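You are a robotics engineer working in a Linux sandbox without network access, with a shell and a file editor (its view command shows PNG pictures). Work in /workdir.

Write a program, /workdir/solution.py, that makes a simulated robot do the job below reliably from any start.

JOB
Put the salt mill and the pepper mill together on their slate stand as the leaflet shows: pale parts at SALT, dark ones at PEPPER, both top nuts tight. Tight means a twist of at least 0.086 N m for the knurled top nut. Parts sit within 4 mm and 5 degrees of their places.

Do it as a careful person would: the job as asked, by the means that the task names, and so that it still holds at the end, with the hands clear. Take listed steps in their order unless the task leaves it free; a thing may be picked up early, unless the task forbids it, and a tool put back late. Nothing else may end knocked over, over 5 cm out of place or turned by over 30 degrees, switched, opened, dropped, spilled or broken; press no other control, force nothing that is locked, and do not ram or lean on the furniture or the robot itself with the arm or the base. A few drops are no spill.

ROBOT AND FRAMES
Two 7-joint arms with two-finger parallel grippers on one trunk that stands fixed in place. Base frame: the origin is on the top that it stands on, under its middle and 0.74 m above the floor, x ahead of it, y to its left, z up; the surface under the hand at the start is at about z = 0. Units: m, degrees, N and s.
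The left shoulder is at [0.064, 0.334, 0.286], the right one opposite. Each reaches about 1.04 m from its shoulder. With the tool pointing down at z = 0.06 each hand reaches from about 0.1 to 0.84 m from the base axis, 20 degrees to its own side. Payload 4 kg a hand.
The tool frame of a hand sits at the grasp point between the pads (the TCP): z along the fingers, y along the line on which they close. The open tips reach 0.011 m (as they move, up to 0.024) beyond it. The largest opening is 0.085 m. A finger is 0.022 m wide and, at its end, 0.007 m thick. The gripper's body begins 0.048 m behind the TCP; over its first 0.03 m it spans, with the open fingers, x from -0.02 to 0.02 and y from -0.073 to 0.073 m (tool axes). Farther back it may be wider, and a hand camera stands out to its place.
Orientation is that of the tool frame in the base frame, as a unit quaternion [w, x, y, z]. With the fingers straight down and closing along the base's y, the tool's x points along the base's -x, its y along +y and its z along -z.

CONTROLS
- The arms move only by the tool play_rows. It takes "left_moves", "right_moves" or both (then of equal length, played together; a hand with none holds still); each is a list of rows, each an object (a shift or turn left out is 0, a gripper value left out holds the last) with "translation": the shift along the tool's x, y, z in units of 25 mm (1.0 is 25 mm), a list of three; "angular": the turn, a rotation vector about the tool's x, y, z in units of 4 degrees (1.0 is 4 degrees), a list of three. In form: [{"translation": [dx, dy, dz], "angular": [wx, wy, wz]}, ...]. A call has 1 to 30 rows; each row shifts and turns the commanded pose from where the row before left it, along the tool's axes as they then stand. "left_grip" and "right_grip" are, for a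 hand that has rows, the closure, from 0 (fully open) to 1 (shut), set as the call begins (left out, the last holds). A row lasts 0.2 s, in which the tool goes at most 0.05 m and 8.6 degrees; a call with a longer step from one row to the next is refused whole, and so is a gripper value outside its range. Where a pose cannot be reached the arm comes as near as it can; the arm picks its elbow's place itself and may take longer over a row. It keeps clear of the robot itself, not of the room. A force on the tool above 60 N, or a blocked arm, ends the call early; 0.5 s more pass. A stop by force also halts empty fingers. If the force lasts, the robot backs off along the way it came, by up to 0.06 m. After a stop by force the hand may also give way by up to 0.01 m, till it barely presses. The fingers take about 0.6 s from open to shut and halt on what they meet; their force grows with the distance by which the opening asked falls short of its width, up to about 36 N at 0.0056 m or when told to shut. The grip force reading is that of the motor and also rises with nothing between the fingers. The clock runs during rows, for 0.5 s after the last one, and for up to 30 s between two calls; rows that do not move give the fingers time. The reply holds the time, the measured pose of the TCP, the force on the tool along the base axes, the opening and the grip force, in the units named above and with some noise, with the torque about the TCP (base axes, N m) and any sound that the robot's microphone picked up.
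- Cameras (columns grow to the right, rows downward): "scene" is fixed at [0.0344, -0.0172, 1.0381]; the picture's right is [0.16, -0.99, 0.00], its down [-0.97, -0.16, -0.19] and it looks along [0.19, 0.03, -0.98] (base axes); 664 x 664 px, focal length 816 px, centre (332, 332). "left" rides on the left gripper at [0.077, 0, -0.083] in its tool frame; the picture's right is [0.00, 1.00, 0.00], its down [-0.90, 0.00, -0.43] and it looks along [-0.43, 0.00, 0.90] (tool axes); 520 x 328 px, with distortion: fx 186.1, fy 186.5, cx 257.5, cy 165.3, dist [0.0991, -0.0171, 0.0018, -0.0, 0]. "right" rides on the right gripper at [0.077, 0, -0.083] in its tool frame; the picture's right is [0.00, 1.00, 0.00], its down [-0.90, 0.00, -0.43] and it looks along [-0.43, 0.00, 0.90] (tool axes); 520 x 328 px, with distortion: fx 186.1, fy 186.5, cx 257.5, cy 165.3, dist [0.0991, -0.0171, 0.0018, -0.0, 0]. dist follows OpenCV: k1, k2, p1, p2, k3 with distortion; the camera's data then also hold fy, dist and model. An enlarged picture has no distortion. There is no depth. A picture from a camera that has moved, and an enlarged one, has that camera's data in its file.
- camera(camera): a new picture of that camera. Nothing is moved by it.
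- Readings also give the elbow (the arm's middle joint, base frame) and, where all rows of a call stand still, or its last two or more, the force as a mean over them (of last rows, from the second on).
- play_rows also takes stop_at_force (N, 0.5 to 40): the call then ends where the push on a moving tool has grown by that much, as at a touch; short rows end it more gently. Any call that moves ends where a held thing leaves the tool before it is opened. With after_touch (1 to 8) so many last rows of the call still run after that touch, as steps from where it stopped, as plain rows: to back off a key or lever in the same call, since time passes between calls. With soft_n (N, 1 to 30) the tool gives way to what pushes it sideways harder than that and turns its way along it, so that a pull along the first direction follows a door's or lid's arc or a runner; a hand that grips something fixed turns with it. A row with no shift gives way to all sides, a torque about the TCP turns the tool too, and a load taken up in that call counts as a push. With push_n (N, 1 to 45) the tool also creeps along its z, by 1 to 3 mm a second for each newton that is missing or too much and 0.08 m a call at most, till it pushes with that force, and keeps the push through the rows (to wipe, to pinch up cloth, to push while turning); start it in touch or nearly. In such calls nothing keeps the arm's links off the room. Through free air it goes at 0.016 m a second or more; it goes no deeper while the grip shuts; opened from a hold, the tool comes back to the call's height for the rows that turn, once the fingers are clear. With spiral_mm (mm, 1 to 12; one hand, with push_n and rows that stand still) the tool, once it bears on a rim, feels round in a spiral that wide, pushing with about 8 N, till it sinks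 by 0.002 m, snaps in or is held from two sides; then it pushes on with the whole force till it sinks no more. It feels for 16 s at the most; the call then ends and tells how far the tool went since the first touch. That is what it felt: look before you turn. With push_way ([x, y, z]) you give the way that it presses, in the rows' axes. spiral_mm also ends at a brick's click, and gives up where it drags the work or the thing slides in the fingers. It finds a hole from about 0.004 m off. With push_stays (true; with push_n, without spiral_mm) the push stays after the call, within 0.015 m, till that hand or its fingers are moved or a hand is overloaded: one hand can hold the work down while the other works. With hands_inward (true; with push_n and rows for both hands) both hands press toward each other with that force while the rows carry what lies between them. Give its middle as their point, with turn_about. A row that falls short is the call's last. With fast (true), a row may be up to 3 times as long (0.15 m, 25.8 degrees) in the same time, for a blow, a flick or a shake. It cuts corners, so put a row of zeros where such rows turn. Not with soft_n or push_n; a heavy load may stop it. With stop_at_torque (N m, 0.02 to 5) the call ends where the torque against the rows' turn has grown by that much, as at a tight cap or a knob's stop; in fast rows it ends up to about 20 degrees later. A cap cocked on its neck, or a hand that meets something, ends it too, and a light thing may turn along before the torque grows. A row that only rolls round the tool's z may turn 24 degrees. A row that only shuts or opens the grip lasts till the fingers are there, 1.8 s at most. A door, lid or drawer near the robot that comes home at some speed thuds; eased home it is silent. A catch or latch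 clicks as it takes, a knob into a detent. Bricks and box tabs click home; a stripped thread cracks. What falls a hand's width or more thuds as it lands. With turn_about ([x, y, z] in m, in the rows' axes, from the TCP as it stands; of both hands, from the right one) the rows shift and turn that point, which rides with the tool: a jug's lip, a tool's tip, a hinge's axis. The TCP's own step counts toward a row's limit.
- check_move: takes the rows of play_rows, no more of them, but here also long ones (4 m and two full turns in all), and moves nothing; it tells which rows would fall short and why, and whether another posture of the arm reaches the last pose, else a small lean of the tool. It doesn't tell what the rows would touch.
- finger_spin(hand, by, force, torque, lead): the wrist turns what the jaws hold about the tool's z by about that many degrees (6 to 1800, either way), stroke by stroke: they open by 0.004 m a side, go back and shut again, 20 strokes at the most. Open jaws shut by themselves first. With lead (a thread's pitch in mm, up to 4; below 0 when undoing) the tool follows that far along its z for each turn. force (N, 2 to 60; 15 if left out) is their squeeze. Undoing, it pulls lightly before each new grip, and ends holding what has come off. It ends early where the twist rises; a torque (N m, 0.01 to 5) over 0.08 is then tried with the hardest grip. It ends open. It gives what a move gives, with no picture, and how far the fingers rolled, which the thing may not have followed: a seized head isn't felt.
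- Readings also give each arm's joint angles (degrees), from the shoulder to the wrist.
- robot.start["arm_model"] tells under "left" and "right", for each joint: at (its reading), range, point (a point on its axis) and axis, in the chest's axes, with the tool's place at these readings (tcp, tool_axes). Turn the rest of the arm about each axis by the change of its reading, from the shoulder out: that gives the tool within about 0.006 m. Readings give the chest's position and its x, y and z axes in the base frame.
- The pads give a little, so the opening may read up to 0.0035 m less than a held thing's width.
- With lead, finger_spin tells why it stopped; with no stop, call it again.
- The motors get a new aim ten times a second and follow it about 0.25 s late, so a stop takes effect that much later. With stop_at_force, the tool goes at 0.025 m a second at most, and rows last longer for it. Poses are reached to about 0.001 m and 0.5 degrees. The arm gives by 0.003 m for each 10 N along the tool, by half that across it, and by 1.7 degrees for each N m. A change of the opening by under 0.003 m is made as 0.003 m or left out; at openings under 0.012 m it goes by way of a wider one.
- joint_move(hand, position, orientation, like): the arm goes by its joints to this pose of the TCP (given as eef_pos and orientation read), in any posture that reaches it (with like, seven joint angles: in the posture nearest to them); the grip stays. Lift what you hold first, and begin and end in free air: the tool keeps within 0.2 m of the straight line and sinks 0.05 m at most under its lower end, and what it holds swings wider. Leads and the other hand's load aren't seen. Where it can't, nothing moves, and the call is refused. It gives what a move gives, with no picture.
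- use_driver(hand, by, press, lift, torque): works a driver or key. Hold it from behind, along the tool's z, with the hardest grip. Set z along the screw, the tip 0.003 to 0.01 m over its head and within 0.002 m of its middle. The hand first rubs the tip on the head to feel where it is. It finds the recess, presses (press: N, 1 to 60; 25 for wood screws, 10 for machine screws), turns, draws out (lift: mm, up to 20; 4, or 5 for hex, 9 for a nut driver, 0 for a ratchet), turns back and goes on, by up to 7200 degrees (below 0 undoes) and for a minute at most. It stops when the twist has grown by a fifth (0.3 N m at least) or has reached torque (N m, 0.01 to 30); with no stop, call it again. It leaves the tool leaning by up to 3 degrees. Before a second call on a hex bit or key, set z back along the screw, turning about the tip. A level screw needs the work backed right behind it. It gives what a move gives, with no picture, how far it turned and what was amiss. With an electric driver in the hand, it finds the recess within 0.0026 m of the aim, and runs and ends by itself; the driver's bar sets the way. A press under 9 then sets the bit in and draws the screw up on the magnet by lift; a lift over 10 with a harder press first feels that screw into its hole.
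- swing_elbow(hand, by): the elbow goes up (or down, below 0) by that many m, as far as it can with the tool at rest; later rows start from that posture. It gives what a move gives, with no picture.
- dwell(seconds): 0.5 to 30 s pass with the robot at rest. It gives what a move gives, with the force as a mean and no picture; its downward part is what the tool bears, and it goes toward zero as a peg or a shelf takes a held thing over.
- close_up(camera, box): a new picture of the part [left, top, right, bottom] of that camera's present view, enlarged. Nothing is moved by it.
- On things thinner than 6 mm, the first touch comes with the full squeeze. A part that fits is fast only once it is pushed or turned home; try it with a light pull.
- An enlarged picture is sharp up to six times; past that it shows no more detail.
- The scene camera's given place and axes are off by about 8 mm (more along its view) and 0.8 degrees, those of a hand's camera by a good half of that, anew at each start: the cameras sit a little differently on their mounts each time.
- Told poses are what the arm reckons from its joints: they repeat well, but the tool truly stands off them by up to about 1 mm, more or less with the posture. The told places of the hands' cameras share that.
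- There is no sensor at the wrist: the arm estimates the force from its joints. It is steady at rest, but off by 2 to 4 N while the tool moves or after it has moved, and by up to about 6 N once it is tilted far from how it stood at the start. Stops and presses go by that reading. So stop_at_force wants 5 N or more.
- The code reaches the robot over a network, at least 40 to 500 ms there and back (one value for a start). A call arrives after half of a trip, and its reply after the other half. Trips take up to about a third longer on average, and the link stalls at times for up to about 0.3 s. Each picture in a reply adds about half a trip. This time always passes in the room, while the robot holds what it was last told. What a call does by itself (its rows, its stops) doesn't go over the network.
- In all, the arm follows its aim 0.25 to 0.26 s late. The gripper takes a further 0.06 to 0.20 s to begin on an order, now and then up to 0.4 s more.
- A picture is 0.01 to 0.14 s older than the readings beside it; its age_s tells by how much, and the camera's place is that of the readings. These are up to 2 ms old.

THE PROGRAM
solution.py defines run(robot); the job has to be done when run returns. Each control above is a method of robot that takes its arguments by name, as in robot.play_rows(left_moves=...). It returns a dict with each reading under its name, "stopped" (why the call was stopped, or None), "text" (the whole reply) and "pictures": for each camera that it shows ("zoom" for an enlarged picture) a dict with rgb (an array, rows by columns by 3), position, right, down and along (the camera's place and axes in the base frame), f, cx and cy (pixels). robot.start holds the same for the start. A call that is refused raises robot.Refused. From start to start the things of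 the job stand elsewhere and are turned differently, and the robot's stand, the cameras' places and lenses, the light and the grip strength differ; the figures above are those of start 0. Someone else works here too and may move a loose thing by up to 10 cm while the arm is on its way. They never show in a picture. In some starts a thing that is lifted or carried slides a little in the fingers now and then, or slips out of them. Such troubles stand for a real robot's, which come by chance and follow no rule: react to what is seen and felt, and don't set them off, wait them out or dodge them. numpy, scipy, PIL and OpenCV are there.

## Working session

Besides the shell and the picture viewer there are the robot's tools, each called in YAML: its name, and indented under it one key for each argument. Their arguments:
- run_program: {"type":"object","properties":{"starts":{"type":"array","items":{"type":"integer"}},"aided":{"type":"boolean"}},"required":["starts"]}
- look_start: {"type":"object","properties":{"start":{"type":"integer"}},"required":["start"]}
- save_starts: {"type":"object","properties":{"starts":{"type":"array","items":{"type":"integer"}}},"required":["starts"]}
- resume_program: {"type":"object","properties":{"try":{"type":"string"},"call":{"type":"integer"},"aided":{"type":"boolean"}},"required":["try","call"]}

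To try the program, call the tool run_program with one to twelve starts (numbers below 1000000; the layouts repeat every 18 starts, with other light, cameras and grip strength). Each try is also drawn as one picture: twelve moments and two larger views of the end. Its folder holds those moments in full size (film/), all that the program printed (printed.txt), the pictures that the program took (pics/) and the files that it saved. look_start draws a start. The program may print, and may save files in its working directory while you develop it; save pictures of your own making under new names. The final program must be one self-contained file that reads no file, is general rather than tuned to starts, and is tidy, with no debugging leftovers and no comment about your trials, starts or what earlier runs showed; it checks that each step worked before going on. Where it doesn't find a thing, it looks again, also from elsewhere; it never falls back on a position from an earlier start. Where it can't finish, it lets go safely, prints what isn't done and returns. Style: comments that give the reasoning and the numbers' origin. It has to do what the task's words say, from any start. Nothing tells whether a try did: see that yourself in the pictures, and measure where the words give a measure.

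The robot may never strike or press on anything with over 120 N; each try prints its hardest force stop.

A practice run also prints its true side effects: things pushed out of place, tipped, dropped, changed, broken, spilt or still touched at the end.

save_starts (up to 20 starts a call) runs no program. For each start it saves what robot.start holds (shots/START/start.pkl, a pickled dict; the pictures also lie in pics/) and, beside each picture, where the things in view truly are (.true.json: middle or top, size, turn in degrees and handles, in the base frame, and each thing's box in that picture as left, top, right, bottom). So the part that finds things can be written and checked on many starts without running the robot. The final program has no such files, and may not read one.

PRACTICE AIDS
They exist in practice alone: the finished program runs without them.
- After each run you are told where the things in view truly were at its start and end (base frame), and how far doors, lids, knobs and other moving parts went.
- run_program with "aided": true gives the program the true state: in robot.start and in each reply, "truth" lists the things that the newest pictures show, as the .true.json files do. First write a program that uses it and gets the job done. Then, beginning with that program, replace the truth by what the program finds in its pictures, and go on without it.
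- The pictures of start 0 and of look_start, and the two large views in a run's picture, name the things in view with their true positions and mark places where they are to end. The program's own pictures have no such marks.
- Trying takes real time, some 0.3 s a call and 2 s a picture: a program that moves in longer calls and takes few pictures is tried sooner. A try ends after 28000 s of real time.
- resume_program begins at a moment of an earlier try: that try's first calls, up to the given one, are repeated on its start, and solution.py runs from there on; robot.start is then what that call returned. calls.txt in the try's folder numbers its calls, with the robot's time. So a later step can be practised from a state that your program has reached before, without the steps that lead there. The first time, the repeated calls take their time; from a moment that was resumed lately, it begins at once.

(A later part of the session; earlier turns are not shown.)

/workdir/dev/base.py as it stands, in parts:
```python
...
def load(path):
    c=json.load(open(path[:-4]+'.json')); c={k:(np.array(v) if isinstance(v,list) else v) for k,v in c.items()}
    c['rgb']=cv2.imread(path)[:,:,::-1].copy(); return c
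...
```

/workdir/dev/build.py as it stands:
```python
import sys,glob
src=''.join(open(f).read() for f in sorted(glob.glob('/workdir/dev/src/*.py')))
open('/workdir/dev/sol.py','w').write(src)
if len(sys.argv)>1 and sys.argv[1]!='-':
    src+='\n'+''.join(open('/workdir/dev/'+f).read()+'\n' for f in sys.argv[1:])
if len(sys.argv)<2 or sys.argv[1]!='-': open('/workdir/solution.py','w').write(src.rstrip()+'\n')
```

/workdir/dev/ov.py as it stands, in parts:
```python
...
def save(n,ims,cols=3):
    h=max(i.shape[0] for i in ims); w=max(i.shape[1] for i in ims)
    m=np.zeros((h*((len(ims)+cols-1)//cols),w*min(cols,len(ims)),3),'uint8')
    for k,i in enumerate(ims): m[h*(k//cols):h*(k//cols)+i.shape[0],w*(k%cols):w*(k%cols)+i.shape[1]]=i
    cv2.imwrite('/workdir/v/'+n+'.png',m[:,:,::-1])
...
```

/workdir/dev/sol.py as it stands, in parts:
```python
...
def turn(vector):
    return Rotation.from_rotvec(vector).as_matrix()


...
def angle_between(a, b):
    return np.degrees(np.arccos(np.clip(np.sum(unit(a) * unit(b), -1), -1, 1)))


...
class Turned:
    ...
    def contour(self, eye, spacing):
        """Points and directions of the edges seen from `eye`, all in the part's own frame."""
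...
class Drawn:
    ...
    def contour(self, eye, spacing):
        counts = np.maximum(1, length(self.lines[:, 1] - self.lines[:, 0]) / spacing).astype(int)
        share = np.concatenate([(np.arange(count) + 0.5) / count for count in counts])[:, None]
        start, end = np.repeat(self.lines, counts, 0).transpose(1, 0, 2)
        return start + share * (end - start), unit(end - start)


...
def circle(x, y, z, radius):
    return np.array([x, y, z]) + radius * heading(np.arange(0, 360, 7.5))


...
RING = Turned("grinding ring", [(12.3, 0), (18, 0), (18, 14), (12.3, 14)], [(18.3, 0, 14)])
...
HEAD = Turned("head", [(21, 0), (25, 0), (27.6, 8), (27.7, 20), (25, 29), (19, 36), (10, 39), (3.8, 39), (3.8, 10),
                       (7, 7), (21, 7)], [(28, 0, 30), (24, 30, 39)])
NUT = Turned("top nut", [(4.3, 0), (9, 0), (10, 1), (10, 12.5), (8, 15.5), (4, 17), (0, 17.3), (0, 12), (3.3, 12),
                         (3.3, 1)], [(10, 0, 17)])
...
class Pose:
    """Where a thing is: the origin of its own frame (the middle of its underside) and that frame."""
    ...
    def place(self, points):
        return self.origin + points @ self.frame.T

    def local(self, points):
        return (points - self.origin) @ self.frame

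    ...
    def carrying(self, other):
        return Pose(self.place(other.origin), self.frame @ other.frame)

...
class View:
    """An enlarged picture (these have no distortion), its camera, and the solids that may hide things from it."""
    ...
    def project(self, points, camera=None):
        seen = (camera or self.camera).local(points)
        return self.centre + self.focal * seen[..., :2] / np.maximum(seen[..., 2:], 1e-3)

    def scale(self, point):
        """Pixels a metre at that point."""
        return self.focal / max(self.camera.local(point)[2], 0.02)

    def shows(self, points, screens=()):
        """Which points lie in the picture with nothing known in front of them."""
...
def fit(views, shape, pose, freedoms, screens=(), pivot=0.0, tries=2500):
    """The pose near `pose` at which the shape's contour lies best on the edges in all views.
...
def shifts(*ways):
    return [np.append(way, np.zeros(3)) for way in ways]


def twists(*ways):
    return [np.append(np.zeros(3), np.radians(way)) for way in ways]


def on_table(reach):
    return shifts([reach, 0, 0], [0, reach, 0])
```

```bash
cd /workdir/dev; cat src/40_body.py src/50_shapes.py src/60_vision.py
```

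```text
# ---------------------------------------------------------------- the robot's controls

class Body:
    """The robot's calls in terms of poses in the base frame."""

    def __init__(self, robot):
        self.robot, self.now = robot, robot.start
        self.arms = {hand: Arm(robot.start, hand) for hand in HANDS}
        # Rows go on from the commanded pose, which the robot does not tell, so it is kept here.
        self.aim = {hand: self.pose(hand) for hand in HANDS}

    def pose(self, hand):
        w, x, y, z = self.now[hand + "_orientation"]
        return np.array(self.now[hand + "_eef_pos"]), Rotation.from_quat([x, y, z, w]).as_matrix()

    def joints(self, hand):
        return np.array(self.now[hand + "_joint angles"])

    def opening(self, hand):
        return self.now[hand + "_opening"]

    def force(self, hand):
        return np.array(self.now[hand + "_contact_force"])

    def call(self, hand, control, aim=None, /, **arguments):
        """One moving call; returns why it stopped early, or None."""
        try:
            self.now = getattr(self.robot, control)(**arguments)
        except self.robot.Refused as why:
            raise Trouble(f"{control} was refused: {why}")
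        self.aim[hand] = self.pose(hand) if aim is None or self.now["stopped"] else aim
        return self.now["stopped"]

    def play(self, hand, rows, aim=None, closure=None, **options):
        if closure is not None:
            options[hand + "_grip"] = float(np.clip(closure, 0, 1))
        return self.call(hand, "play_rows", aim, **{hand + "_moves": rows}, **options)

    def line(self, hand, tcp, frame=None, step=0.02, rest=0, **options):
        """A straight move in rows of at most `step` and 6 degrees, then `rest` rows that stand still."""
        start, held = self.aim[hand]
        frame = held if frame is None else frame
        twist = held.T @ turn_between(held, frame)
        count = int(max(1, np.ceil(length(tcp - start) / step), np.ceil(np.degrees(length(twist)) / 6)))
        poses = [(start + (tcp - start) * i / count, held @ turn(twist * i / count)) for i in range(count + 1)]
        rows = [{"translation": (axes.T @ (tcp - start) / count / 0.025).tolist(),
                 "angular": (np.degrees(twist) / count / 4).tolist()} for _, axes in poses[:-1]] + [{}] * rest
        for first in range(0, len(rows), 30):
            stop = self.play(hand, rows[first:first + 30], poses[min(first + 30, count)], **options)
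            if stop:
                return stop
        return None

    def hop(self, hand, q, tcp, frame):
        x, y, z, w = Rotation.from_matrix(frame).as_quat().tolist()
        return self.call(hand, "joint_move", (tcp, frame), hand=hand, position=tcp.tolist(), orientation=[w, x, y, z],
                         like=q.tolist())

    def grip(self, hand, opening):
        return self.play(hand, [{}], self.aim[hand], closure=1 - opening / FULL_OPENING)


# ---------------------------------------------------------------- what the things look like

class Turned:
    """A round part, given by its section: (radius, height) in mm, up the outside and back down the inside."""

    def __init__(self, name, section, bulk):
        self.name = name
        self.section = np.array(section) / 1000
        self.bulk = np.array(bulk) / 1000           # (radius, bottom, top) of cylinders that cover the part
        self.radius, self.height = self.section.max(0)
        sides = unit(np.roll(self.section, -1, 0) - self.section)
        self.normals = sides[:, ::-1] * [1, -1]
        self.sharp = np.sum(sides * np.roll(sides, 1, 0), 1) < 0.6
        self.filled = np.zeros((700, 700), np.uint8)                                 # 0.25 mm cells
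        cv2.fillPoly(self.filled, [np.round(self.section * 4000).astype(np.int32) + [0, 8]], 1)
        self.filled = cv2.erode(self.filled, np.ones((3, 3), np.uint8))

    def unhidden(self, points, eye):
        steps = np.geomspace(0.0008, self.height + 2 * self.radius, 36)[:, None, None]
        on_ray = points + steps * unit(eye - points)
        column = np.minimum(length(on_ray[..., :2]) * 4000 + 0.5, 699).astype(int)
        return ~self.filled[np.clip(on_ray[..., 2] * 4000 + 8.5, 0, 699).astype(int), column].any(0)

    def contour(self, eye, spacing):
        """Points and directions of the edges seen from `eye`, all in the part's own frame."""
        away, facing = max(length(eye[:2]), 1e-6), np.arctan2(eye[1], eye[0])
        points, tangents = [], []
        for i, (radius, height) in enumerate(self.section):
            count = max(10, int(2 * np.pi * radius / spacing))
            angle = (np.arange(count) + 0.5) * 2 * np.pi / count
            front = [n[0] * (away * np.cos(angle) - radius) + n[1] * (eye[2] - height) > 0
                     for n in self.normals[[i - 1, i]]]
            angle = facing + angle[((front[0] != front[1]) | (front[0] & self.sharp[i])) & (radius > 0)]
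            points.append(np.stack([radius * np.cos(angle), radius * np.sin(angle), height + 0 * angle], 1))
            tangents.append(np.stack([-np.sin(angle), np.cos(angle), 0 * angle], 1))
            # The two lines along which the next face turns away from the eye.
            outward, upward = self.normals[i]
            cos = (radius - upward * (eye[2] - height) / outward) / away if abs(outward) > 1e-6 else 1
            if abs(cos) < 1:
                ends = self.section[[i, (i + 1) % len(self.section)]]
                for angle in facing + np.array([1, -1]) * np.arccos(cos):
                    a, b = np.column_stack([ends[:, 0] * np.cos(angle), ends[:, 0] * np.sin(angle), ends[:, 1]])
                    count = int(round(length(np.cross(b - a, unit(eye - a))) / spacing))
                    points.append(a + (np.arange(count)[:, None] + 0.5) / max(count, 1) * (b - a))
                    tangents.append(np.tile(unit(b - a), (count, 1)))
        points, tangents = np.vstack(points), np.vstack(tangents)
        seen = self.unhidden(points, eye)
        return points[seen], tangents[seen]

    def surface(self, eye):
        """Points on faces that look toward the eye, for reading the part's colour."""
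        share, angle = np.array([0.3, 0.7])[:, None, None], heading(np.arange(0, 360, 15.0))
        sides = np.roll(self.section, -1, 0) - self.section
        wide = length(sides) > 0.003
        spots = (self.section + share * sides)[:, wide].reshape(-1, 1, 2)
        normals = np.tile(self.normals[wide], (2, 1))[:, None]
        points, normals = ((a[..., :1] * angle + a[..., 1:] * UP).reshape(-1, 3) for a in (spots, normals))
        return points[(np.sum(normals * unit(eye - points), 1) > 0.55) & self.unhidden(points, eye)]


class Drawn:
    """A thing known by some closed lines on it (mm), all of which show from above."""

    def __init__(self, name, loops):
        self.name = name
        self.lines = np.concatenate([np.stack([loop, np.roll(loop, -1, 0)], 1) for loop in loops]) / 1000

    def contour(self, eye, spacing):
        counts = np.maximum(1, length(self.lines[:, 1] - self.lines[:, 0]) / spacing).astype(int)
        share = np.concatenate([(np.arange(count) + 0.5) / count for count in counts])[:, None]
        start, end = np.repeat(self.lines, counts, 0).transpose(1, 0, 2)
        return start + share * (end - start), unit(end - start)


def rectangle(x, y, z, half_x, half_y):
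    return np.array([(x + a * half_x, y + b * half_y, z) for a, b in ((1, 1), (-1, 1), (-1, -1), (1, -1))])


def circle(x, y, z, radius):
    return np.array([x, y, z]) + radius * heading(np.arange(0, 360, 7.5))


# Sections, measured on side views from the hand cameras.
SPINDLE = Turned("spindle", [(0, 7), (16.3, 7), (16.3, 10), (11.4, 10), (11.2, 14.5), (5, 24), (3, 24), (3, 138), (0, 138)],
                 [(10.3, 0, 7), (16.5, 7, 10), (11.5, 10, 24), (3, 24, 138)])
RING = Turned("grinding ring", [(12.3, 0), (18, 0), (18, 14), (12.3, 14)], [(18.3, 0, 14)])
BARREL = Turned("barrel", [(21, 0), (27, 0), (28, 8), (27, 22), (23, 45), (21.5, 62), (23, 77), (25.3, 86), (25, 91),
                           (13.7, 91), (13.7, 24), (21, 24)], [(28, 0, 45), (25.5, 45, 91)])
PLATE = Turned("drive plate", [(5.5, 0), (13, 0), (13, 4), (18.4, 4), (18.4, 12), (3.5, 12), (3.5, 2)], [(18.5, 0, 12)])
HEAD = Turned("head", [(21, 0), (25, 0), (27.6, 8), (27.7, 20), (25, 29), (19, 36), (10, 39), (3.8, 39), (3.8, 10),
                       (7, 7), (21, 7)], [(28, 0, 30), (24, 30, 39)])
NUT = Turned("top nut", [(4.3, 0), (9, 0), (10, 1), (10, 12.5), (8, 15.5), (4, 17), (0, 17.3), (0, 12), (3.3, 12),
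                         (3.3, 1)], [(10, 0, 17)])

# ---------------------------------------------------------------- pictures

class Pose:
    """Where a thing is: the origin of its own frame (the middle of its underside) and that frame."""

    def __init__(self, origin, frame=np.eye(3)):
        self.origin, self.frame = np.array(origin, float), frame
        self.axis = frame[:, 2]

    def place(self, points):
        return self.origin + points @ self.frame.T

    def local(self, points):
        return (points - self.origin) @ self.frame

    def at(self, height):
        return self.origin + height * self.axis

    def moved(self, shift=np.zeros(3), twist=np.zeros(3), pivot=0.0):
        """Shifted, and turned about the point of its axis at the height `pivot`."""
        frame = turn(twist) @ self.frame
        return Pose(self.at(pivot) + shift - pivot * frame[:, 2], frame)

    def carrying(self, other):
        return Pose(self.place(other.origin), self.frame @ other.frame)

    def seeing(self, other):
        return Pose(self.local(other.origin), self.frame.T @ other.frame)


def mounted(told, error):
    """A camera's true pose from its told one and the error of its mount (shift and turn in its own axes)."""
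    return told.carrying(Pose(error[:3], turn(error[3:])))


class View:
    """An enlarged picture (these have no distortion), its camera, and the solids that may hide things from it."""

    def __init__(self, picture, error=np.zeros(6), screens=()):
        axes = np.column_stack([picture["right"], picture["down"], picture["along"]])
        self.told = Pose(picture["position"], Rotation.from_matrix(axes).as_matrix())
        self.camera, self.screens = mounted(self.told, error), screens
        # The told centre counts from the picture's corner, pixel indices from the first pixel's middle.
        self.focal, self.centre = picture["f"], np.array([picture["cx"], picture["cy"]]) - 0.5
        self.size = np.array(picture["rgb"].shape[1::-1])
        # Logarithms make contrast the same in light and shade; the two colour ratios ignore shadows altogether.
        red, green, blue = np.log(picture["rgb"].astype(np.float32) + 12).transpose(2, 0, 1)
        self.tones = np.dstack([(red + 2 * green + blue) / 4, red - green, green - blue])
        smooth = cv2.GaussianBlur(self.tones, (0, 0), 0.9)
        self.slopes = [cv2.Sobel(smooth, cv2.CV_32F, *way) / 8 for way in ((1, 0), (0, 1))]
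        grain = np.maximum(np.median(np.hypot(*self.slopes), (0, 1)), 0.002).astype(np.float32)
        self.slopes = [slope / grain for slope in self.slopes]

    def project(self, points, camera=None):
        seen = (camera or self.camera).local(points)
        return self.centre + self.focal * seen[..., :2] / np.maximum(seen[..., 2:], 1e-3)

    def scale(self, point):
        """Pixels a metre at that point."""
        return self.focal / max(self.camera.local(point)[2], 0.02)

    def shows(self, points, screens=()):
        """Which points lie in the picture with nothing known in front of them."""
        pixels = self.project(points)
        seen = ((pixels > 3) & (pixels < self.size - 4)).all(-1)
        solids, index = list(self.screens) + list(screens), np.flatnonzero(seen)
        if solids and len(index):
            way, far = unit(self.camera.origin - points[index]), length(self.camera.origin - points[index]) - 0.03
            gone = np.full(len(index), 0.002)
            for _ in range(24):
                room = np.min([solid.distance(points[index] + gone[:, None] * way) for solid in solids], 0)
                seen[index[room < 0]] = False
                gone += np.maximum(room, 0.002)
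                going = (room >= 0) & (gone < far)
                index, way, far, gone = index[going], way[going], far[going], gone[going]
                if not len(index):
                    break
        return seen

    @staticmethod
    def sample(image, pixels):
        pixels = np.asarray(pixels, np.float32)
        return cv2.remap(image, pixels[..., 0], pixels[..., 1], cv2.INTER_LINEAR, borderMode=cv2.BORDER_REPLICATE)

    def normals(self, points, tangents):
        along = unit(self.project(points + 1e-4 * tangents) - self.project(points))
        return along[:, ::-1] * [1, -1]

    def across(self, pixels, normals, reach):
        """Edge strength, in units of the grain, along each normal from -reach to reach pixels."""
        line = pixels[:, None] + np.arange(-reach, reach + 1)[:, None] * normals[:, None]
        right, down = (self.sample(slope, line) for slope in self.slopes)
        x, y = normals.T[:, :, None, None]
        square, skew = (np.square(a).sum(2) for a in (right * x + down * y, right * y - down * x))
        return np.sqrt(np.maximum(square - 3 * skew, 0))


def edge_credit(strength):
    """0 for what grain alone gives (up to 2.5), nearing 1 for any clear edge."""
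    over = np.maximum(strength - 2.5, 0)
    return over / (over + 2.5)


class Trace:
    """A shape's contour at one pose in one view, and the picture's edges across it."""

    def __init__(self, view, shape, pose, screens=(), spacing=0.002):
        spacing = max(spacing, 2.5 / view.scale(pose.origin))
        points, tangents = shape.contour(pose.local(view.camera.origin), spacing)
        seen = view.shows(pose.place(points), screens)
        self.view, self.share, self.points = view, seen.mean() if len(seen) else 0, points[seen]
        self.pixels = view.project(pose.place(self.points))
        self.normals = view.normals(pose.place(self.points), tangents[seen] @ pose.frame.T)

    def offsets(self, pose, camera=None):
        """How far, in pixels along its normal, each point lies from here with the thing at another pose."""
        return np.sum((self.view.project(pose.place(self.points), camera) - self.pixels) * self.normals, 1)

    def ridges(self, reach):
        """Credit for each crest of edge strength along the normals, zero between the crests."""
        strength = self.view.across(self.pixels, self.normals, reach + 1)
        middle = strength[:, 1:-1]
        return edge_credit(middle) * ((middle >= strength[:, :-2]) & (middle > strength[:, 2:])), strength

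    def nearest_edges(self, reach=4):
        """For each point the offset of the likeliest edge, to a fraction of a pixel, and its credit."""
        credit, strength = self.ridges(reach)
        steps, rows = np.arange(-reach, reach + 1), np.arange(len(credit))
        best = np.argmax((credit > 0) * strength[:, 1:-1] * np.exp(-np.square(steps / (0.6 * reach))), 1)
        before, at, after = (strength[rows, best + k] for k in range(3))
        return steps[best] + np.clip((after - before) / (2 * (2 * at - before - after) + 1e-6), -0.5, 0.5), credit[rows, best]


def fit(views, shape, pose, freedoms, screens=(), pivot=0.0, tries=2500):
    """The pose near `pose` at which the shape's contour lies best on the edges in all views.

    `freedoms` are rows of (shift, turn) that span how far the pose may be off. Returns the pose, the share of the
    visible contour that has an edge under it, and the share of the contour that is visible in the best view.
    """
    freedoms, random = np.array(freedoms, float), np.random.default_rng(0)

    def posed(x):
        return pose.moved(*np.split(x @ freedoms, 2), pivot)

    def linear(x):
        traces = [Trace(view, shape, posed(x), screens) for view in views]
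        traces = [trace for trace in traces if len(trace.points) >= 8]
        slopes = [np.column_stack([trace.offsets(posed(x + 0.01 * way)) / 0.01 for way in np.eye(len(x))])
                  for trace in traces]
        return traces, slopes

    # First by trial over the whole span, which stray edges cannot trap, in ever smaller spans.
    x, span = np.zeros(len(freedoms)), 1.0
    while True:
        traces, slopes = linear(x)
        if not traces:
            return pose, 0.0, 0.0
        slope = np.vstack(slopes)
        reach = int(min(span * np.abs(slope).sum(1).max(), 90)) + 2
        blur = max(1.0, span * np.sqrt(np.square(slope).sum(1).mean()) / tries ** (1 / len(x)))
        credit = np.vstack([trace.ridges(reach)[0] for trace in traces])
        steps = np.arange(-reach, reach + 1)
        credit = np.max([np.roll(credit, k, 1) * np.exp(-0.5 * (k / blur) ** 2)
                         for k in range(-int(2 * blur), int(2 * blur) + 1)], 0)
        trials = np.vstack([0 * x, random.uniform(-span, span, (tries, len(x)))])
        columns = np.clip(np.rint(trials @ slope.T).astype(int) + reach, 0, len(steps) - 1)
        scores = credit[np.arange(len(credit)), columns].mean(1) - 0.02 * np.square(x + trials).mean(1)
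        x, span = x + trials[np.argmax(scores)], span * 0.4
        if blur <= 1.0:
            break
    # Then by least squares on the nearest edges.
    for reach in (4, 3, 3):
        traces, slopes = linear(x)
        if not traces:
            return pose, 0.0, 0.0
        slope = np.vstack(slopes)
        offset, credit = np.hstack([trace.nearest_edges(reach) for trace in traces])
        step = 0 * x
        for _ in range(4):
            weight = credit / (1 + np.square((offset - slope @ step) / 0.8))
            step = np.linalg.solve(slope.T @ (weight[:, None] * slope) + 4 * np.eye(len(x)),
                                   slope.T @ (weight * offset) - 4 * x)
        x = x + step
    # The sections are good to about 0.3 mm, the edges to a pixel.
    allowed = np.hstack([np.full(len(trace.points), 0.9 + 0.0003 * trace.view.scale(pose.origin)) for trace in traces])
    match = np.mean(np.minimum(1, 1.5 * credit) * np.exp(-0.5 * np.square((offset - slope @ step) / allowed)))
    return posed(x), match, max(trace.share for trace in traces)


def shifts(*ways):
    return [np.append(way, np.zeros(3)) for way in ways]


def twists(*ways):
    return [np.append(np.zeros(3), np.radians(way)) for way in ways]


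def on_table(reach):
    return shifts([reach, 0, 0], [0, reach, 0])
```

```bash
cd /workdir/dev; cat t2.py c1.py ov.py mont.py
```

```text
import sys,pickle; sys.path.insert(0,'/workdir/dev')
from base import project as proj0
CAMP=np.array([0.077,0,-0.083]); CAMA=unit([-0.4305,0,0.9026])
class P(Body):
    def truth(s):
        s.things={(t['name'],round(t['centre'][0],2)):t for t in s.robot.start['truth']}
    def solids(s,hand,skip=None):
        out=list(TRUNK)+[Solid((0.2,0.46+0.1,0.5),(1,0.1,1))]
        for t in s.things.values():
            c=np.array(t['centre']); z=np.array(t['size'])
            if skip is not None and length(c[:2]-skip)<0.01: continue
            if t['name']=='leaflet':
                R=turn([0,0,np.radians(t['yaw']+90)])@turn([0,np.radians(20),0])
                out.append(Solid(c+[-0.048,0,0]+R[:,0]*0.05,(0.05,1,0.142),R))
            else: out.append(Solid(c,z/2,turn([0,0,np.radians(t['yaw'])])))
        o=OTHER[hand]; A=s.arms[o]; p,R,pts,_=A.forward(s.joints(o))
        c,r=link_balls(pts); out+=[Solid(a,(0,0),skin=b) for a,b in zip(c[0],r)]
        out+=[Solid.rod(A.shoulder*[1,1,0],A.shoulder,0.055),Solid(A.shoulder,(0,0),skin=0.065)]
        B=hand_balls(s.opening(o)); p,R=s.pose(o)
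        out+=[Solid(p+R@b[:3],(0,0),skin=b[3]+0.005) for b in B if b[3]>0.006]
        return out
    def goto(s,hand,tcps,frames,skip=None,down=0,load=()):
        tcps=np.array(tcps,float).reshape(-1,3); frames=np.array(frames).reshape(-1,3,3)
        A=s.arms[hand]; S=Space(A,s.solids(hand,skip),s.opening(hand),load)
        ok=np.flatnonzero(S.hand_room(tcps,frames)>0.008)
        if down: ok=ok[S.hand_room(tcps[ok]-down*UP,frames[ok],-0.01)>0.004]
        q,i=A.inverse(tcps[ok],frames[ok],np.arange(-60,61,15)); i=ok[i]
        k=(S.link_room(q)>0.01)&(A.slack(q)>10); q,i=q[k],i[k]
        if down:
            _,f=S.follow(q,[tcps[i]-down*UP*x for x in(.25,.5,.75,1)],[frames[i]]*4); q,i=q[f],i[f]
        q0=s.joints(hand); d=np.abs(q-q0)
        for k in np.argsort(d.max(1)+d.sum(1)/4+2*np.maximum(0,30-A.slack(q)))[:4]:
            path=S.route(q0,q[k])
            if path is None: continue
            for w in path:
                n=int(np.abs(w-q0).max()//45+1)
                for j in range(1,n+1):
                    qq=q0+(w-q0)*j/n; p,R,_,_=A.forward(qq)
                    if w is path[-1] and j==n: p,R=tcps[i[k]][None],frames[i[k]][None]
                    st=s.hop(hand,qq,p[0],R[0])
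                    if st or np.abs(s.joints(hand)-qq).max()>8: print('hop',st,(s.joints(hand)-qq).round(),qq.round())
                q0=w
            if 0: print('goto',hand,len(path),tcps[i[k]].round(3),q[k].round(),'err',((s.pose(hand)[0]-tcps[i[k]])*1e3).round(1),s.now['clock'])
            return i[k]
        print('NO WAY',hand,tcps[0],len(ok),len(q)); raise Trouble('no way')
    def view(s,hand,target,dist,yaws,lean,off=0):
        R=tool_frame(np.array(yaws,float),lean); a=R@(turn([0,np.radians(off),0])@CAMA)
        return s.goto(hand,target-a*dist-R@CAMP,R)
    def shot(s,hand,P,half,name):
        p,R=s.pose(hand); d=R.T@(P-p)-CAMP; z=d@CAMA; x=d[1]/z; y=d@[-0.9026,0,-0.4305]/z; r2=x*x+y*y; g=1+r2*(0.0991-0.0171*r2)
        u=(257.5+186.1*x*g,165.3+186.5*y*g); h=186*half/z
        c=s.robot.close_up(camera=hand,box=[u[0]-h*1.585,u[1]-h,u[0]+h*1.585,u[1]+h])['pictures']['zoom']
        s.shots.append((name,hand,c,s.now)); return c
def run(robot):
    s=P(robot); s.truth(); s.shots=[]
    T=lambda n:[np.array(t['centre']) for t in s.things.values() if n in t['name']]
    st=T('slate')[0]+[0.012,0,0.018]
    park={'left':[0.42,0.32,0.36],'right':[0.35,-0.42,0.36]}
    def rest(h): s.goto(h,[park[h]]*12,tool_frame(np.arange(0,360,30.)))
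    try:
        for h in HANDS:
            rest(OTHER[h]); rest(h)
            for yaw,lean,d in [(180,0,.25),(135,-10,.2),(90,0,.3),(45,-25,.22),(0,-25,.25),(-45,0,.22),(-90,-10,.2),(-135,10,.3)]:
                try: s.view(h,st,d,[yaw],lean,8)
                except Trouble: continue
                s.shot(h,st,0.075,'stand')
        rest('right')
        h,v='left','right'; S=np.array([0.3,0.06,0.3])
        for name,z,hh in [('salt mill head',0.026,0.02),('salt mill barrel',0.09,0.045),('plate',0.0245,0.006)]:
          try:
            c=max(T(name),key=lambda c:c[0]+c[1]); c[2]=z
            s.grip(h,0.085)
            s.goto(h,[c+0.08*UP]*12,tool_frame(np.arange(0,360,30.)),c[:2],0.08)
            s.shot(h,c*[1,1,0]+hh*UP,0.02+hh,name+' top')
            print(s.line(h,c,step=0.01,rest=2)); s.grip(h,0); print(name,s.opening(h),s.force(h))
            R0=s.aim[h][1]
            print(s.line(h,c+0.08*UP))
            L=[(0,0,z-hh,hh)]
            s.goto(h,[S],[tool_frame(90)],c[:2],load=L)
            C=S-(z-hh)*UP
            s.view(v,C,0.2,[-90],64.5); s.shot(v,C,0.018+hh*.9,name+' side')
            s.goto(h,[S],[tool_frame(90,45)],c[:2],load=L); C=S+(z-hh)*tool_frame(90,45)[:,2]
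            s.shot(v,C,0.018+hh*.9,name+' under')
            s.view(v,S+[0,-0.2,0.05],0.2,[-90],50)
            s.goto(h,[c+0.08*UP],[R0],c[:2],0.08,load=L)
            print(s.line(h,c,step=0.01,rest=2)); s.grip(h,0.085); s.line(h,c+0.08*UP)
          except Trouble as e: print(name,e); return
    finally:
        pickle.dump(s.shots,open('shots.pkl','wb'))
from sol import *
import pickle,time,sys
import ov
def stand(d): 
    sx,sy,r,a,lx,ly,hx,hy,lz=d
    return Drawn('stand',[circle(sx,s*sy,36,r) for s in(1,-1)]+[rectangle(sx,s*sy,36,a,a) for s in(1,-1)]+[rectangle(lx,s*ly,lz,hx,hy) for s in(1,-1)])
d0=np.array([12,55,17.5,7.7,-32,55,11,30,28.])
if __name__=='__main__':
  for run,st in (('009_start7',(0.248,-0.04)),('010_start12',(0.248,-0.09)),('007_start1',(0.248,0.01))):
    S=[s for s in pickle.load(open(f'../runs/{run}/shots.pkl','rb')) if s[0]=='stand']
    d=d0.copy(); err={h:np.zeros(6) for h in HANDS}; P=Pose([*st,0])
    for it in range(4):
        data=[];ims=[]
        for _,h,c,now in S:
            v=View(c,err[h]); t=time.time()
            k=1 if it==0 else 0.2
            p,m,sh=fit([v],stand(d),P,on_table(0.012*k)+shifts([0,0,0.008*k])+twists([0,0,2*k]))
            tr=Trace(v,stand(d),p); off,cr=tr.nearest_edges(8 if it<2 else 3)
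            seen=v.shows(p.place(stand(d).contour(None,max(0.002,2.5/v.scale(p.origin)))[0]))
            # which line and share each point is
            L=stand(d).lines; pts=tr.points
            dd=np.array([np.clip((pts-a)@(b-a)/((b-a)@(b-a)),0,1) for a,b in L]); dist=np.array([length(a+s_[:,None]*(b-a)-pts) for (a,b),s_ in zip(L,dd)]); li=dist.argmin(0); sh_=dd[li,np.arange(len(pts))]
            data.append((h,v,tr,off,cr,li,sh_))
        def res(x,full=False):
            L=stand(x[15:]).lines; Q=Pose([x[12],x[13],0],turn([0,0,x[14]])); out=[]
            for h,v,tr,off,cr,li,sh_ in data:
                tr.points=L[li,0]+sh_[:,None]*(L[li,1]-L[li,0])
                e=x[:6] if h=='left' else x[6:12]
                out.append((tr.offsets(Q,mounted(v.told,e))-off)*cr)
            return out if full else np.r_[np.concatenate(out),(x[15]-12)*100]
        r=least_squares(res,np.r_[err['left'],err['right'],P.origin[:2],0,d],loss='soft_l1',x_scale=np.r_[[1e-3]*15,[1]*9])
        x=r.x; err={'left':x[:6],'right':x[6:12]}; d=x[15:]; P=Pose([x[12],x[13],0],turn([0,0,x[14]]))
    np.set_printoptions(precision=2,suppress=True,linewidth=200)
    print(run,'L',x[:3]*1e3,np.degrees(x[3:6]),'R',x[6:9]*1e3,np.degrees(x[9:12]),'stand',(x[12:14]-st)*1e3,np.degrees(x[14]).round(2),'dims',d)
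    for _,h,c,now in S:
        v=View(c,err[h]); p,m,sh=fit([v],stand(d),P,on_table(0.003)+shifts([0,0,0.003])+twists([0,0,1]))
        w,xx,y,z=now[h+'_orientation']; R=Rotation.from_quat([xx,y,z,w]).as_matrix()
        if run[2]=='9': print(h,(p.origin-P.origin)*1e3,round(m,2),'cam-tcp base',(v.told.origin-now[h+'_eef_pos']-R@[0.077,0,-0.083])*1e3)
    pickle.dump((err,d,P),open(f'../runs/{run}/cal.pkl','wb'))
from base import *
def circ(c,r,n=40):
    a=np.linspace(0,2*np.pi,n+1); return np.array(c)+r*np.stack([np.cos(a),np.sin(a),0*a],1)
def boxl(lo,hi):
    out=[]
    for z in (lo[2],hi[2]): out.append([[lo[0],lo[1],z],[hi[0],lo[1],z],[hi[0],hi[1],z],[lo[0],hi[1],z],[lo[0],lo[1],z]])
    for x in (lo[0],hi[0]):
        for y in (lo[1],hi[1]): out.append([[x,y,lo[2]],[x,y,hi[2]]])
    return out
def draw(c,lines,s=3,crop=None,gamma=0.7,col=(0,255,0)):
    im=cv2.resize((255*(c['rgb']/255.)**gamma).astype('uint8'),None,fx=s,fy=s,interpolation=cv2.INTER_CUBIC)
    for l in lines:
        l=np.array(l,float); l=np.concatenate([np.linspace(a,b,6) for a,b in zip(l[:-1],l[1:])])
        if ((l-c['position'])@c['along']).min()<0.02: continue
        cv2.polylines(im,[np.round(((project(c,l)+0.5)*s-0.5)*8).astype('int32')],False,col,1,cv2.LINE_AA,3)
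    if crop is not None:
        u=project(c,[crop[0]])[0]*s; im=cv2.getRectSubPix(im,(crop[1],crop[1]),(float(u[0]),float(u[1])))
    return im
def save(n,ims,cols=3):
    h=max(i.shape[0] for i in ims); w=max(i.shape[1] for i in ims)
    m=np.zeros((h*((len(ims)+cols-1)//cols),w*min(cols,len(ims)),3),'uint8')
    for k,i in enumerate(ims): m[h*(k//cols):h*(k//cols)+i.shape[0],w*(k%cols):w*(k%cols)+i.shape[1]]=i
    cv2.imwrite('/workdir/v/'+n+'.png',m[:,:,::-1])
def truefix(path):
    "scene camera corrected on the true boxes' middles"
    from scipy.optimize import least_squares
    c=load(path); T=[t for t in json.load(open(path[:-4]+'.true.json'))['things'] if t['size'][2]<0.02 and t['size'][0]<0.05]
    P=np.array([t['centre'] for t in T]); U=np.array([[(t['box'][0]+t['box'][2])/2,(t['box'][1]+t['box'][3])/2] for t in T])
    def mod(x):
        d=dict(c); d['position']=c['position']+x[:3]
        for k in('right','down','along'): d[k]=rv(x[3:])@c[k]
        return d
    r=least_squares(lambda x:np.r_[(project(mod(x),P)-U).ravel(),x[:3]/0.006*0.5,x[3:]/0.01*0.5],np.zeros(6),loss='soft_l1')
    return mod(r.x)
def ray(c,u):
    d=np.array(c['along'])+(u[0]-c['cx'])/c['f']*np.array(c['right'])+(u[1]-c['cy'])/c['f']*np.array(c['down']); return d
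def onplane(c,u,z=0):
    d=ray(c,u); return c['position']+d*(z-c['position'][2])/d[2]
import sys,glob
from PIL import Image,ImageDraw
import numpy as np
out,cols=sys.argv[1],int(sys.argv[2]); fs=sys.argv[3:]
gain=1.0; sc=1.0
while fs[0][:2] in('g=','s='):
    if fs[0][0]=='g': gain=float(fs[0][2:])
    else: sc=float(fs[0][2:])
    fs=fs[1:]
ims=[Image.open(f).convert('RGB') for f in fs]
ims=[i.resize((int(i.width*sc),int(i.height*sc)),Image.LANCZOS) for i in ims]
w=max(i.width for i in ims);h=max(i.height for i in ims)
m=Image.new('RGB',(w*cols,h*((len(ims)+cols-1)//cols)))
for k,(i,f) in enumerate(zip(ims,fs)):
    i=Image.fromarray(np.clip(np.array(i)*gain,0,255).astype('uint8'))
    ImageDraw.Draw(i).text((3,3),f.split('/')[-1][:-4],fill=(0,255,0))
    m.paste(i,(w*(k%cols),h*(k//cols)))
m.save(out)
```

```bash
cd /workdir/dev; cat base.py | head -40; ls ../runs/005_start4/pics | head -5; cat ../shots/0/pics/000_scene.true.json | head -c 2500; python3 mont.py ../v/m.png 3 ../runs/005_start4/pics/{029,034,118,122,173,175,177,182}_*.png
```

```text
import numpy as np, cv2, json, pickle
from scipy.spatial.transform import Rotation as Rot
def q2R(q): return Rot.from_quat([q[1],q[2],q[3],q[0]]).as_matrix()
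def R2q(R):
    x,y,z,w=Rot.from_matrix(R).as_quat(); return [float(w),float(x),float(y),float(z)]
def rv(v): return Rot.from_rotvec(v).as_matrix()
def unit(v): v=np.asarray(v,float); return v/np.linalg.norm(v)
def tool(yaw,tilt=0.0,roll=0.0):
    """yaw: azimuth (deg) of the camera side (tool x); tilt>0 leans hand's body toward the camera side."""
    a=np.radians(yaw); x=np.array([np.cos(a),np.sin(a),0]); z=np.array([0,0,-1.]); y=np.cross(z,x)
    R=np.column_stack([x,y,z])
    return R@rv([0,-np.radians(tilt),0])@rv([np.radians(roll),0,0])
class Chain:
    def __init__(s,m,chest,axes):
        A=np.array(axes).T
        s.q0=np.array(m['at']); s.lo,s.hi=np.array(m['range']).T
        s.P=np.array(m['point'])@A.T+chest; s.W=np.array(m['axis'])@A.T; s.W/=np.linalg.norm(s.W,axis=1)[:,None]
        s.p0=A@np.array(m['tcp'])+chest
        s.R0=Rot.from_matrix(A@np.array(m['tool_axes']).T).as_matrix()
    def fk(s,q):
        R=np.eye(3); t=np.zeros(3); P=[];W=[]
        Rs=Rot.from_rotvec(s.W*np.radians(np.asarray(q)-s.q0)[:,None]).as_matrix()
        for i in range(7):
            P.append(R@s.P[i]+t); W.append(R@s.W[i])
            t=t+R@(s.P[i]-Rs[i]@s.P[i]); R=R@Rs[i]
        return R@s.p0+t,R@s.R0,np.array(P),np.array(W)
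class Bot:
    def __init__(s,robot):
        s.r=robot; s.last=robot.start
    def pose(s,h): return np.array(s.last[h+'_eef_pos']),q2R(s.last[h+'_orientation'])
    def keep(s,r):
        s.last=r
        if r['stopped']: print('STOP',r['stopped'])
        return r
    def rows(s,p0,R0,p1,R1,step=0.03,ang=8,n=None):
        w=Rot.from_matrix(R0.T@R1).as_rotvec()
        n=n or int(max(1,np.ceil(np.linalg.norm(p1-p0)/step),np.ceil(np.degrees(np.linalg.norm(w))/ang)))
        out=[]
        for i in range(n):
            R=R0@rv(w*i/n)
000_left.json
000_left.png
000_right.json
000_right.png
000_scene.json
{"time_s": 0.0, "things": [{"name": "mill spindle", "centre": [0.464, -0.028, 0.046], "size": [0.033, 0.033, 0.138], "yaw": 83.0, "tilt": 58, "foot_top_z": [-0.008, 0.1], "box": [370, 112, 422, 217]}, {"name": "salt grinding ring", "centre": [0.315, -0.239, 0.007], "size": [0.037, 0.035, 0.014], "yaw": -28.0, "tilt": 0, "foot_top_z": [0.0, 0.014], "box": [526, 295, 558, 325]}, {"name": "salt mill barrel", "centre": [0.235, 0.261, 0.046], "size": [0.056, 0.056, 0.091], "yaw": -121.0, "tilt": 0, "foot_top_z": [0.0, 0.091], "box": [110, 267, 171, 327]}, {"name": "drive plate", "centre": [0.263, 0.164, 0.006], "size": [0.037, 0.035, 0.012], "yaw": 172.0, "tilt": 0, "foot_top_z": [0.0, 0.012], "box": [211, 282, 241, 311]}, {"name": "salt mill head", "centre": [0.406, -0.207, 0.02], "size": [0.056, 0.056, 0.039], "yaw": -28.0, "tilt": 0, "foot_top_z": [0.0, 0.039], "box": [504, 215, 549, 259]}, {"name": "mill spindle", "centre": [0.051, 0.109, 0.069], "size": [0.033, 0.033, 0.138], "yaw": 74.0, "tilt": 0, "foot_top_z": [0.0, 0.138], "box": [218, 455, 249, 482]}, {"name": "pepper grinding ring", "centre": [0.097, 0.003, 0.007], "size": [0.037, 0.035, 0.014], "yaw": -3.0, "tilt":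 0, "foot_top_z": [0.0, 0.014], "box": [312, 431, 342, 461]}, {"name": "pepper mill barrel", "centre": [0.202, -0.241, 0.046], "size": [0.056, 0.056, 0.091], "yaw": 94.0, "tilt": 0, "foot_top_z": [0.0, 0.091], "box": [510, 365, 572, 419]}, {"name": "drive plate", "centre": [0.324, -0.161, 0.006], "size": [0.037, 0.035, 0.012], "yaw": 89.0, "tilt": 0, "foot_top_z": [0.0, 0.012], "box": [468, 279, 497, 308]}, {"name": "pepper mill head", "centre": [0.375, 0.216, 0.02], "size": [0.056, 0.056, 0.039], "yaw": -66.0, "tilt": 0, "foot_top_z": [0.0, 0.039], "box": [181, 185, 225, 229]}, {"name": "knurled top nut", "centre": [0.277, -0.012, 0.009], "size": [0.02, 0.019, 0.017], "yaw": 66.0, "tilt": 0, "foot_top_z": [0.0, 0.017], "box": [354, 301, 370, 318]}, {"name": "knurled top nut", "centre": [0.156, -0.179, 0.009], "size": [0.02, 0.019, 0.017], "yaw": 15.0, "tilt": 0, "foot_top_z": [0.0, 0.017], "box": [470, 416, 487, 433]}, {"name": "leaflet", "centre": [0.571, 0.041, 0.133], "size": [0.42, 0.193, 0.265], "yaw": -87.0, "tilt": 0, "foot_top_z": [0.0, 0.265], "box": [185, 0, 529, 180]}, {"name": "spindle block", "centre": [0.369, -0.008, 0.009], "size": [0.13, 0.06, 0.017], "yaw": -99.0, "tilt": 0, "foot_top_z": [0.0, 0.017], "box": [316, 204, 426, 279]}, {"name": "slate mill stand", "centre": [
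```

View /workdir/start0/pics/000_scene.png

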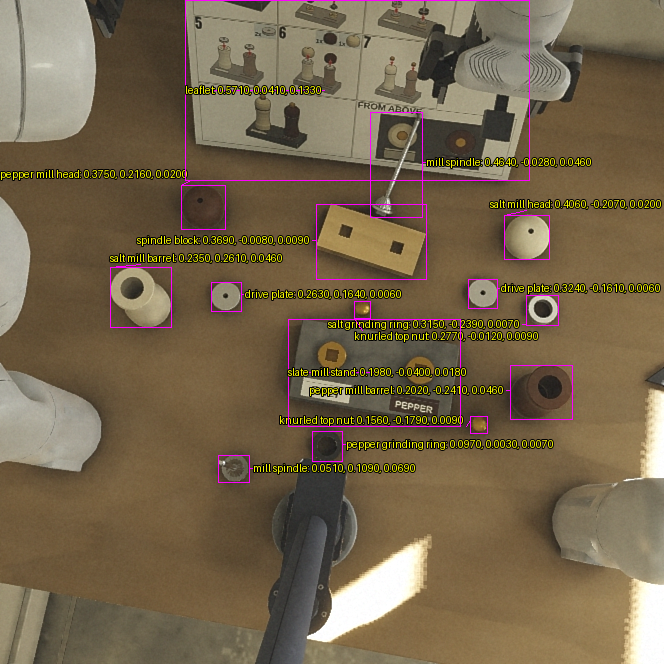

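View /workdir/v/m.png

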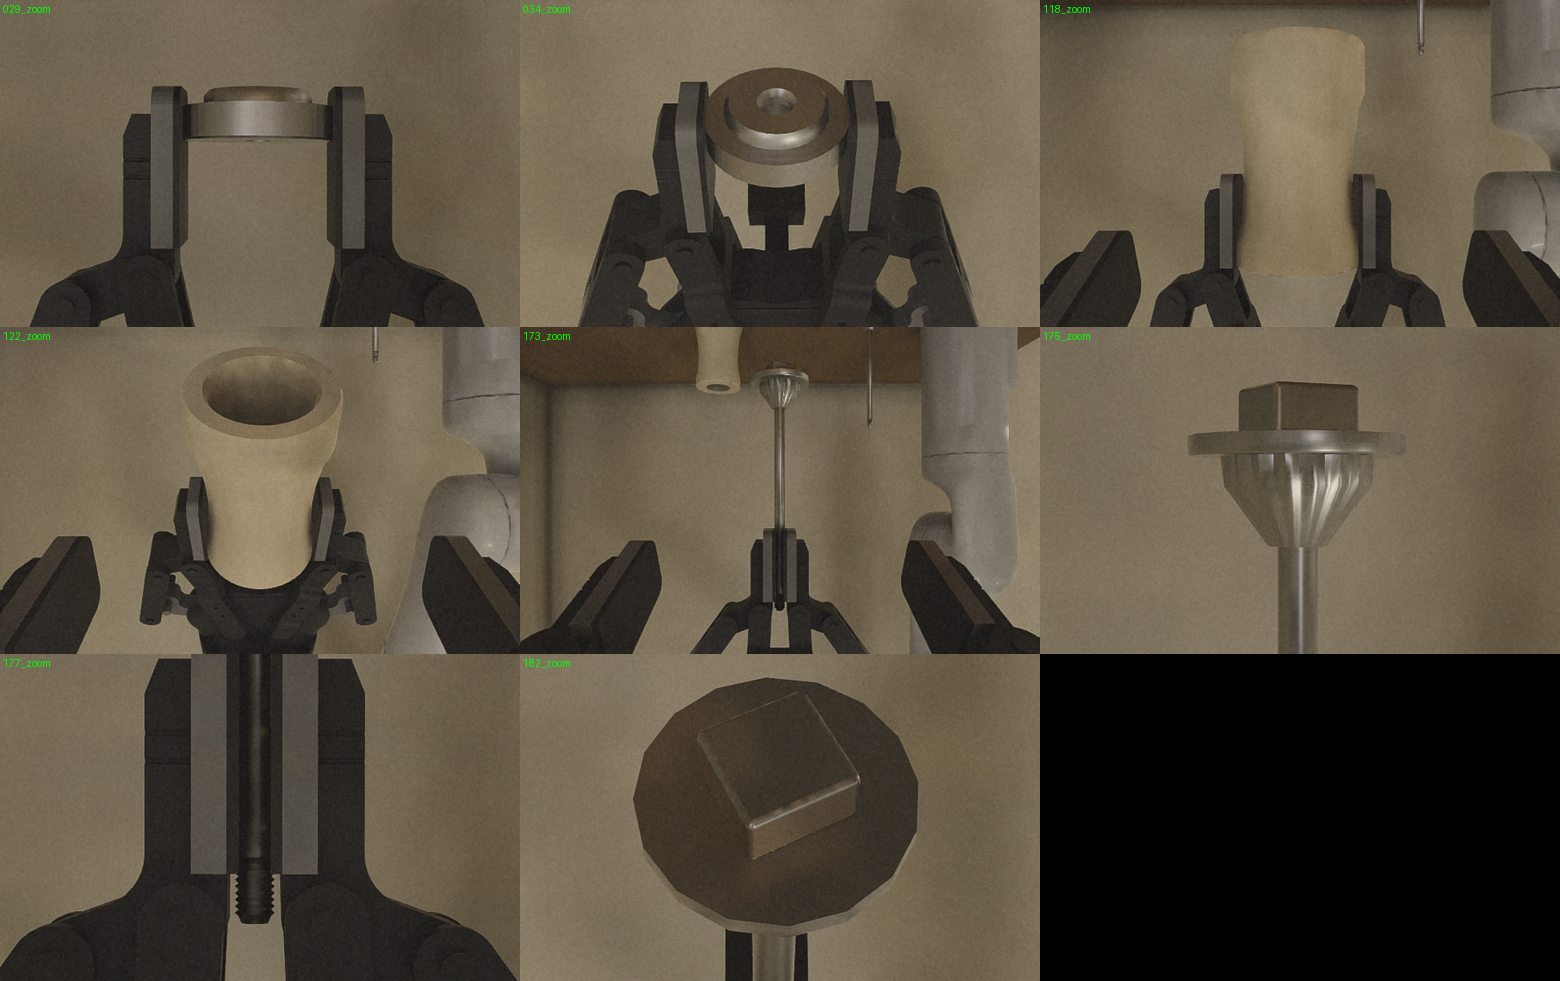

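```bash
cd /workdir/dev; python3 build.py -; cat > o1.py <<'E'
from sol import *
import pickle,ov
def overlay(v,items,s=2,gamma=0.6,col=(0,255,0),sp=None):
    im=np.exp(v.tones[...,0]); rg,gb=v.tones[...,1],v.tones[...,2]
    g=v.tones[...,0]-(rg-gb)/4; rgb=np.exp(np.dstack([g+rg,g,g-gb]))-12
    im=cv2.resize((255*np.clip(rgb/255.,0,1)**gamma).astype('uint8'),None,fx=s,fy=s,interpolation=cv2.INTER_CUBIC)
    for it in items:
        shape,pose=it[:2]
        pts,_=shape.contour(pose.local(v.camera.origin),(sp or 7)/s/v.scale(pose.origin))
        if not len(pts): continue
        P=pose.place(pts); P=P[v.shows(P)]
        for u in (v.project(P)+0.5)*s-0.5: cv2.circle(im,(int(round(u[0]*8)),int(round(u[1]*8))),5,it[2] if len(it)>2 else col,-1,cv2.LINE_AA,3)
    return im
if __name__=='__main__':
  for run in ('009_start7','010_start12','007_start1','008_start7'):
    try: S=pickle.load(open(f'../runs/{run}/shots.pkl','rb'))
    except Exception as e: print(run,e); continue
    print(run,[(i,s[0],s[1]) for i,s in enumerate(S) if s[0]!='stand'])
  st=pickle.load(open('../shots/0/start.pkl','rb')); print(st['arm_model']['left']['range']); print(st.keys())
E
python3 o1.py; python3 -c "
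import json
for t in json.load(open('/workdir/shots/3/pics/000_scene.true.json'))['things']: print({k:v for k,v in t.items() if k not in ('box','foot_top_z')})"
```

```text
009_start7 [(15, 'nut top', 'left'), (16, 'nut side', 'right'), (17, 'nut under', 'right'), (18, 'pepper grinding top', 'left'), (19, 'pepper grinding side', 'right'), (20, 'pepper grinding under', 'right')]
010_start12 [(14, 'salt mill head top', 'left'), (15, 'salt mill head side', 'right'), (16, 'salt mill head under', 'right'), (17, 'salt mill barrel top', 'left')]
007_start1 [(16, 'nut top', 'left'), (17, 'nut side', 'right'), (18, 'nut under', 'right')]
008_start7 [(15, 'nut top', 'left'), (16, 'nut side', 'right'), (17, 'nut under', 'right')]
[[-175.0, 175.0], [-126.0, 126.0], [-175.0, 175.0], [2.0, 145.0], [-175.0, 175.0], [-117.0, 117.0], [-175.0, 175.0]]
dict_keys(['stopped', 'text', 'clock', 'left_eef_pos', 'left_orientation', 'left_contact_force', 'left_ft_torque', 'left_opening', 'left_grip_force', 'left_joint angles', 'left_elbow', 'right_eef_pos', 'right_orientation', 'right_contact_force', 'right_ft_torque', 'right_opening', 'right_grip_force', 'right_joint angles', 'right_elbow', 'chest position', 'chest axes', 'pictures', 'arm_model'])
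{'name': 'mill spindle', 'centre': [0.451, -0.121, 0.069], 'size': [0.033, 0.033, 0.138], 'yaw': 25.0, 'tilt': 0}
{'name': 'salt grinding ring', 'centre': [0.116, 0.0, 0.007], 'size': [0.037, 0.035, 0.014], 'yaw': -150.0, 'tilt': 0}
{'name': 'salt mill barrel', 'centre': [0.403, 0.269, 0.046], 'size': [0.056, 0.056, 0.091], 'yaw': -106.0, 'tilt': 0}
{'name': 'drive plate', 'centre': [0.267, 0.189, 0.006], 'size': [0.037, 0.035, 0.012], 'yaw': -168.0, 'tilt': 0}
{'name': 'salt mill head', 'centre': [0.305, -0.242, 0.02], 'size': [0.056, 0.056, 0.039], 'yaw': 89.0, 'tilt': 0}
{'name': 'mill spindle', 'centre': [0.103, -0.174, 0.069], 'size': [0.033, 0.033, 0.138], 'yaw': 76.0, 'tilt': 0}
{'name': 'pepper grinding ring', 'centre': [0.172, 0.201, 0.007], 'size': [0.037, 0.035, 0.014], 'yaw': -26.0, 'tilt': 0}
{'name': 'pepper mill barrel', 'centre': [0.337, -0.163, 0.046], 'size': [0.056, 0.056, 0.091], 'yaw': -81.0, 'tilt': 0}
{'name': 'drive plate', 'centre': [0.247, -0.166, 0.006], 'size': [0.037, 0.035, 0.012], 'yaw': 60.0, 'tilt': 0}
{'name': 'pepper mill head', 'centre': [0.196, 0.322, 0.02], 'size': [0.056, 0.056, 0.039], 'yaw': -163.0, 'tilt': 0}
{'name': 'knurled top nut', 'centre': [0.415, 0.17, 0.009], 'size': [0.02, 0.019, 0.017], 'yaw': 105.0, 'tilt': 0}
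{'name': 'knurled top nut', 'centre': [0.362, -0.091, 0.009], 'size': [0.02, 0.019, 0.017], 'yaw': 74.0, 'tilt': 0}
{'name': 'spindle block', 'centre': [0.373, 0.01, 0.009], 'size': [0.13, 0.06, 0.017], 'yaw': -90.0, 'tilt': 0}
{'name': 'leaflet', 'centre': [0.597, 0.069, 0.133], 'size': [0.42, 0.193, 0.265], 'yaw': -87.0, 'tilt': 0}
{'name': 'slate mill stand', 'centre': [0.248, 0.01, 0.018], 'size': [0.2, 0.1, 0.036], 'yaw': -90.0, 'tilt': 0}
```

```bash
cd /workdir/dev; cat > o2.py <<'E'
from o1 import *
def rd(now,h):
    w,x,y,z=now[h+'_orientation']; return Pose(now[h+'_eef_pos'],Rotation.from_quat([x,y,z,w]).as_matrix())
ims=[]
free=on_table(.004)+shifts([0,0,.004])+twists([5,0,0],[0,5,0])
for run,ids,shape,z in (('009_start7',(15,16,17),NUT,0.0245),('009_start7',(18,19,20),RING,0.0245),('010_start12',(14,15,16),HEAD,0.026)):
    S=pickle.load(open(f'../runs/{run}/shots.pkl','rb')); err=pickle.load(open(f'../runs/{run}/cal.pkl','rb'))[0]
    for i in ids:
        n,h,c,now=S[i]; v=View(c,err[h]); T=rd(now,'left')
        if 'top' in n: P=Pose(T.origin*[1,1,0]); fr=on_table(.004)
        else: P=T.carrying(Pose([0,0,z],turn([np.pi,0,0]))); fr=free
        p,m,sh=fit([v],shape,P,fr,pivot=shape.height/2); print(n,((p.origin-P.origin)*1e3).round(1),angle_between(p.axis,P.axis).round(1),round(m,2))
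        ims.append(overlay(v,[(shape,p)],s=2)[40:-40,200:-200])
ov.save('m',ims,3)
E
python3 o2.py
```

```text
nut top [-0.5 -0.6  0. ] 0.0 0.76
nut side [-0.1  4.  -0.1] 0.7 0.96
nut under [-0.2  1.8  0.9] 1.0 0.94
pepper grinding top [-1.5 -0.2  0. ] 0.0 0.62
pepper grinding side [0.  0.1 1.3] 0.8 0.18
pepper grinding under [ 0.4 -0.6 -3.8] 5.7 0.09
salt mill head top [1.5 0.9 0. ] 0.0 0.44
salt mill head side [-0.9 -5.  -0.2] 1.2 0.64
salt mill head under [ 0.1 -3.7  0.2] 3.6 0.59
```

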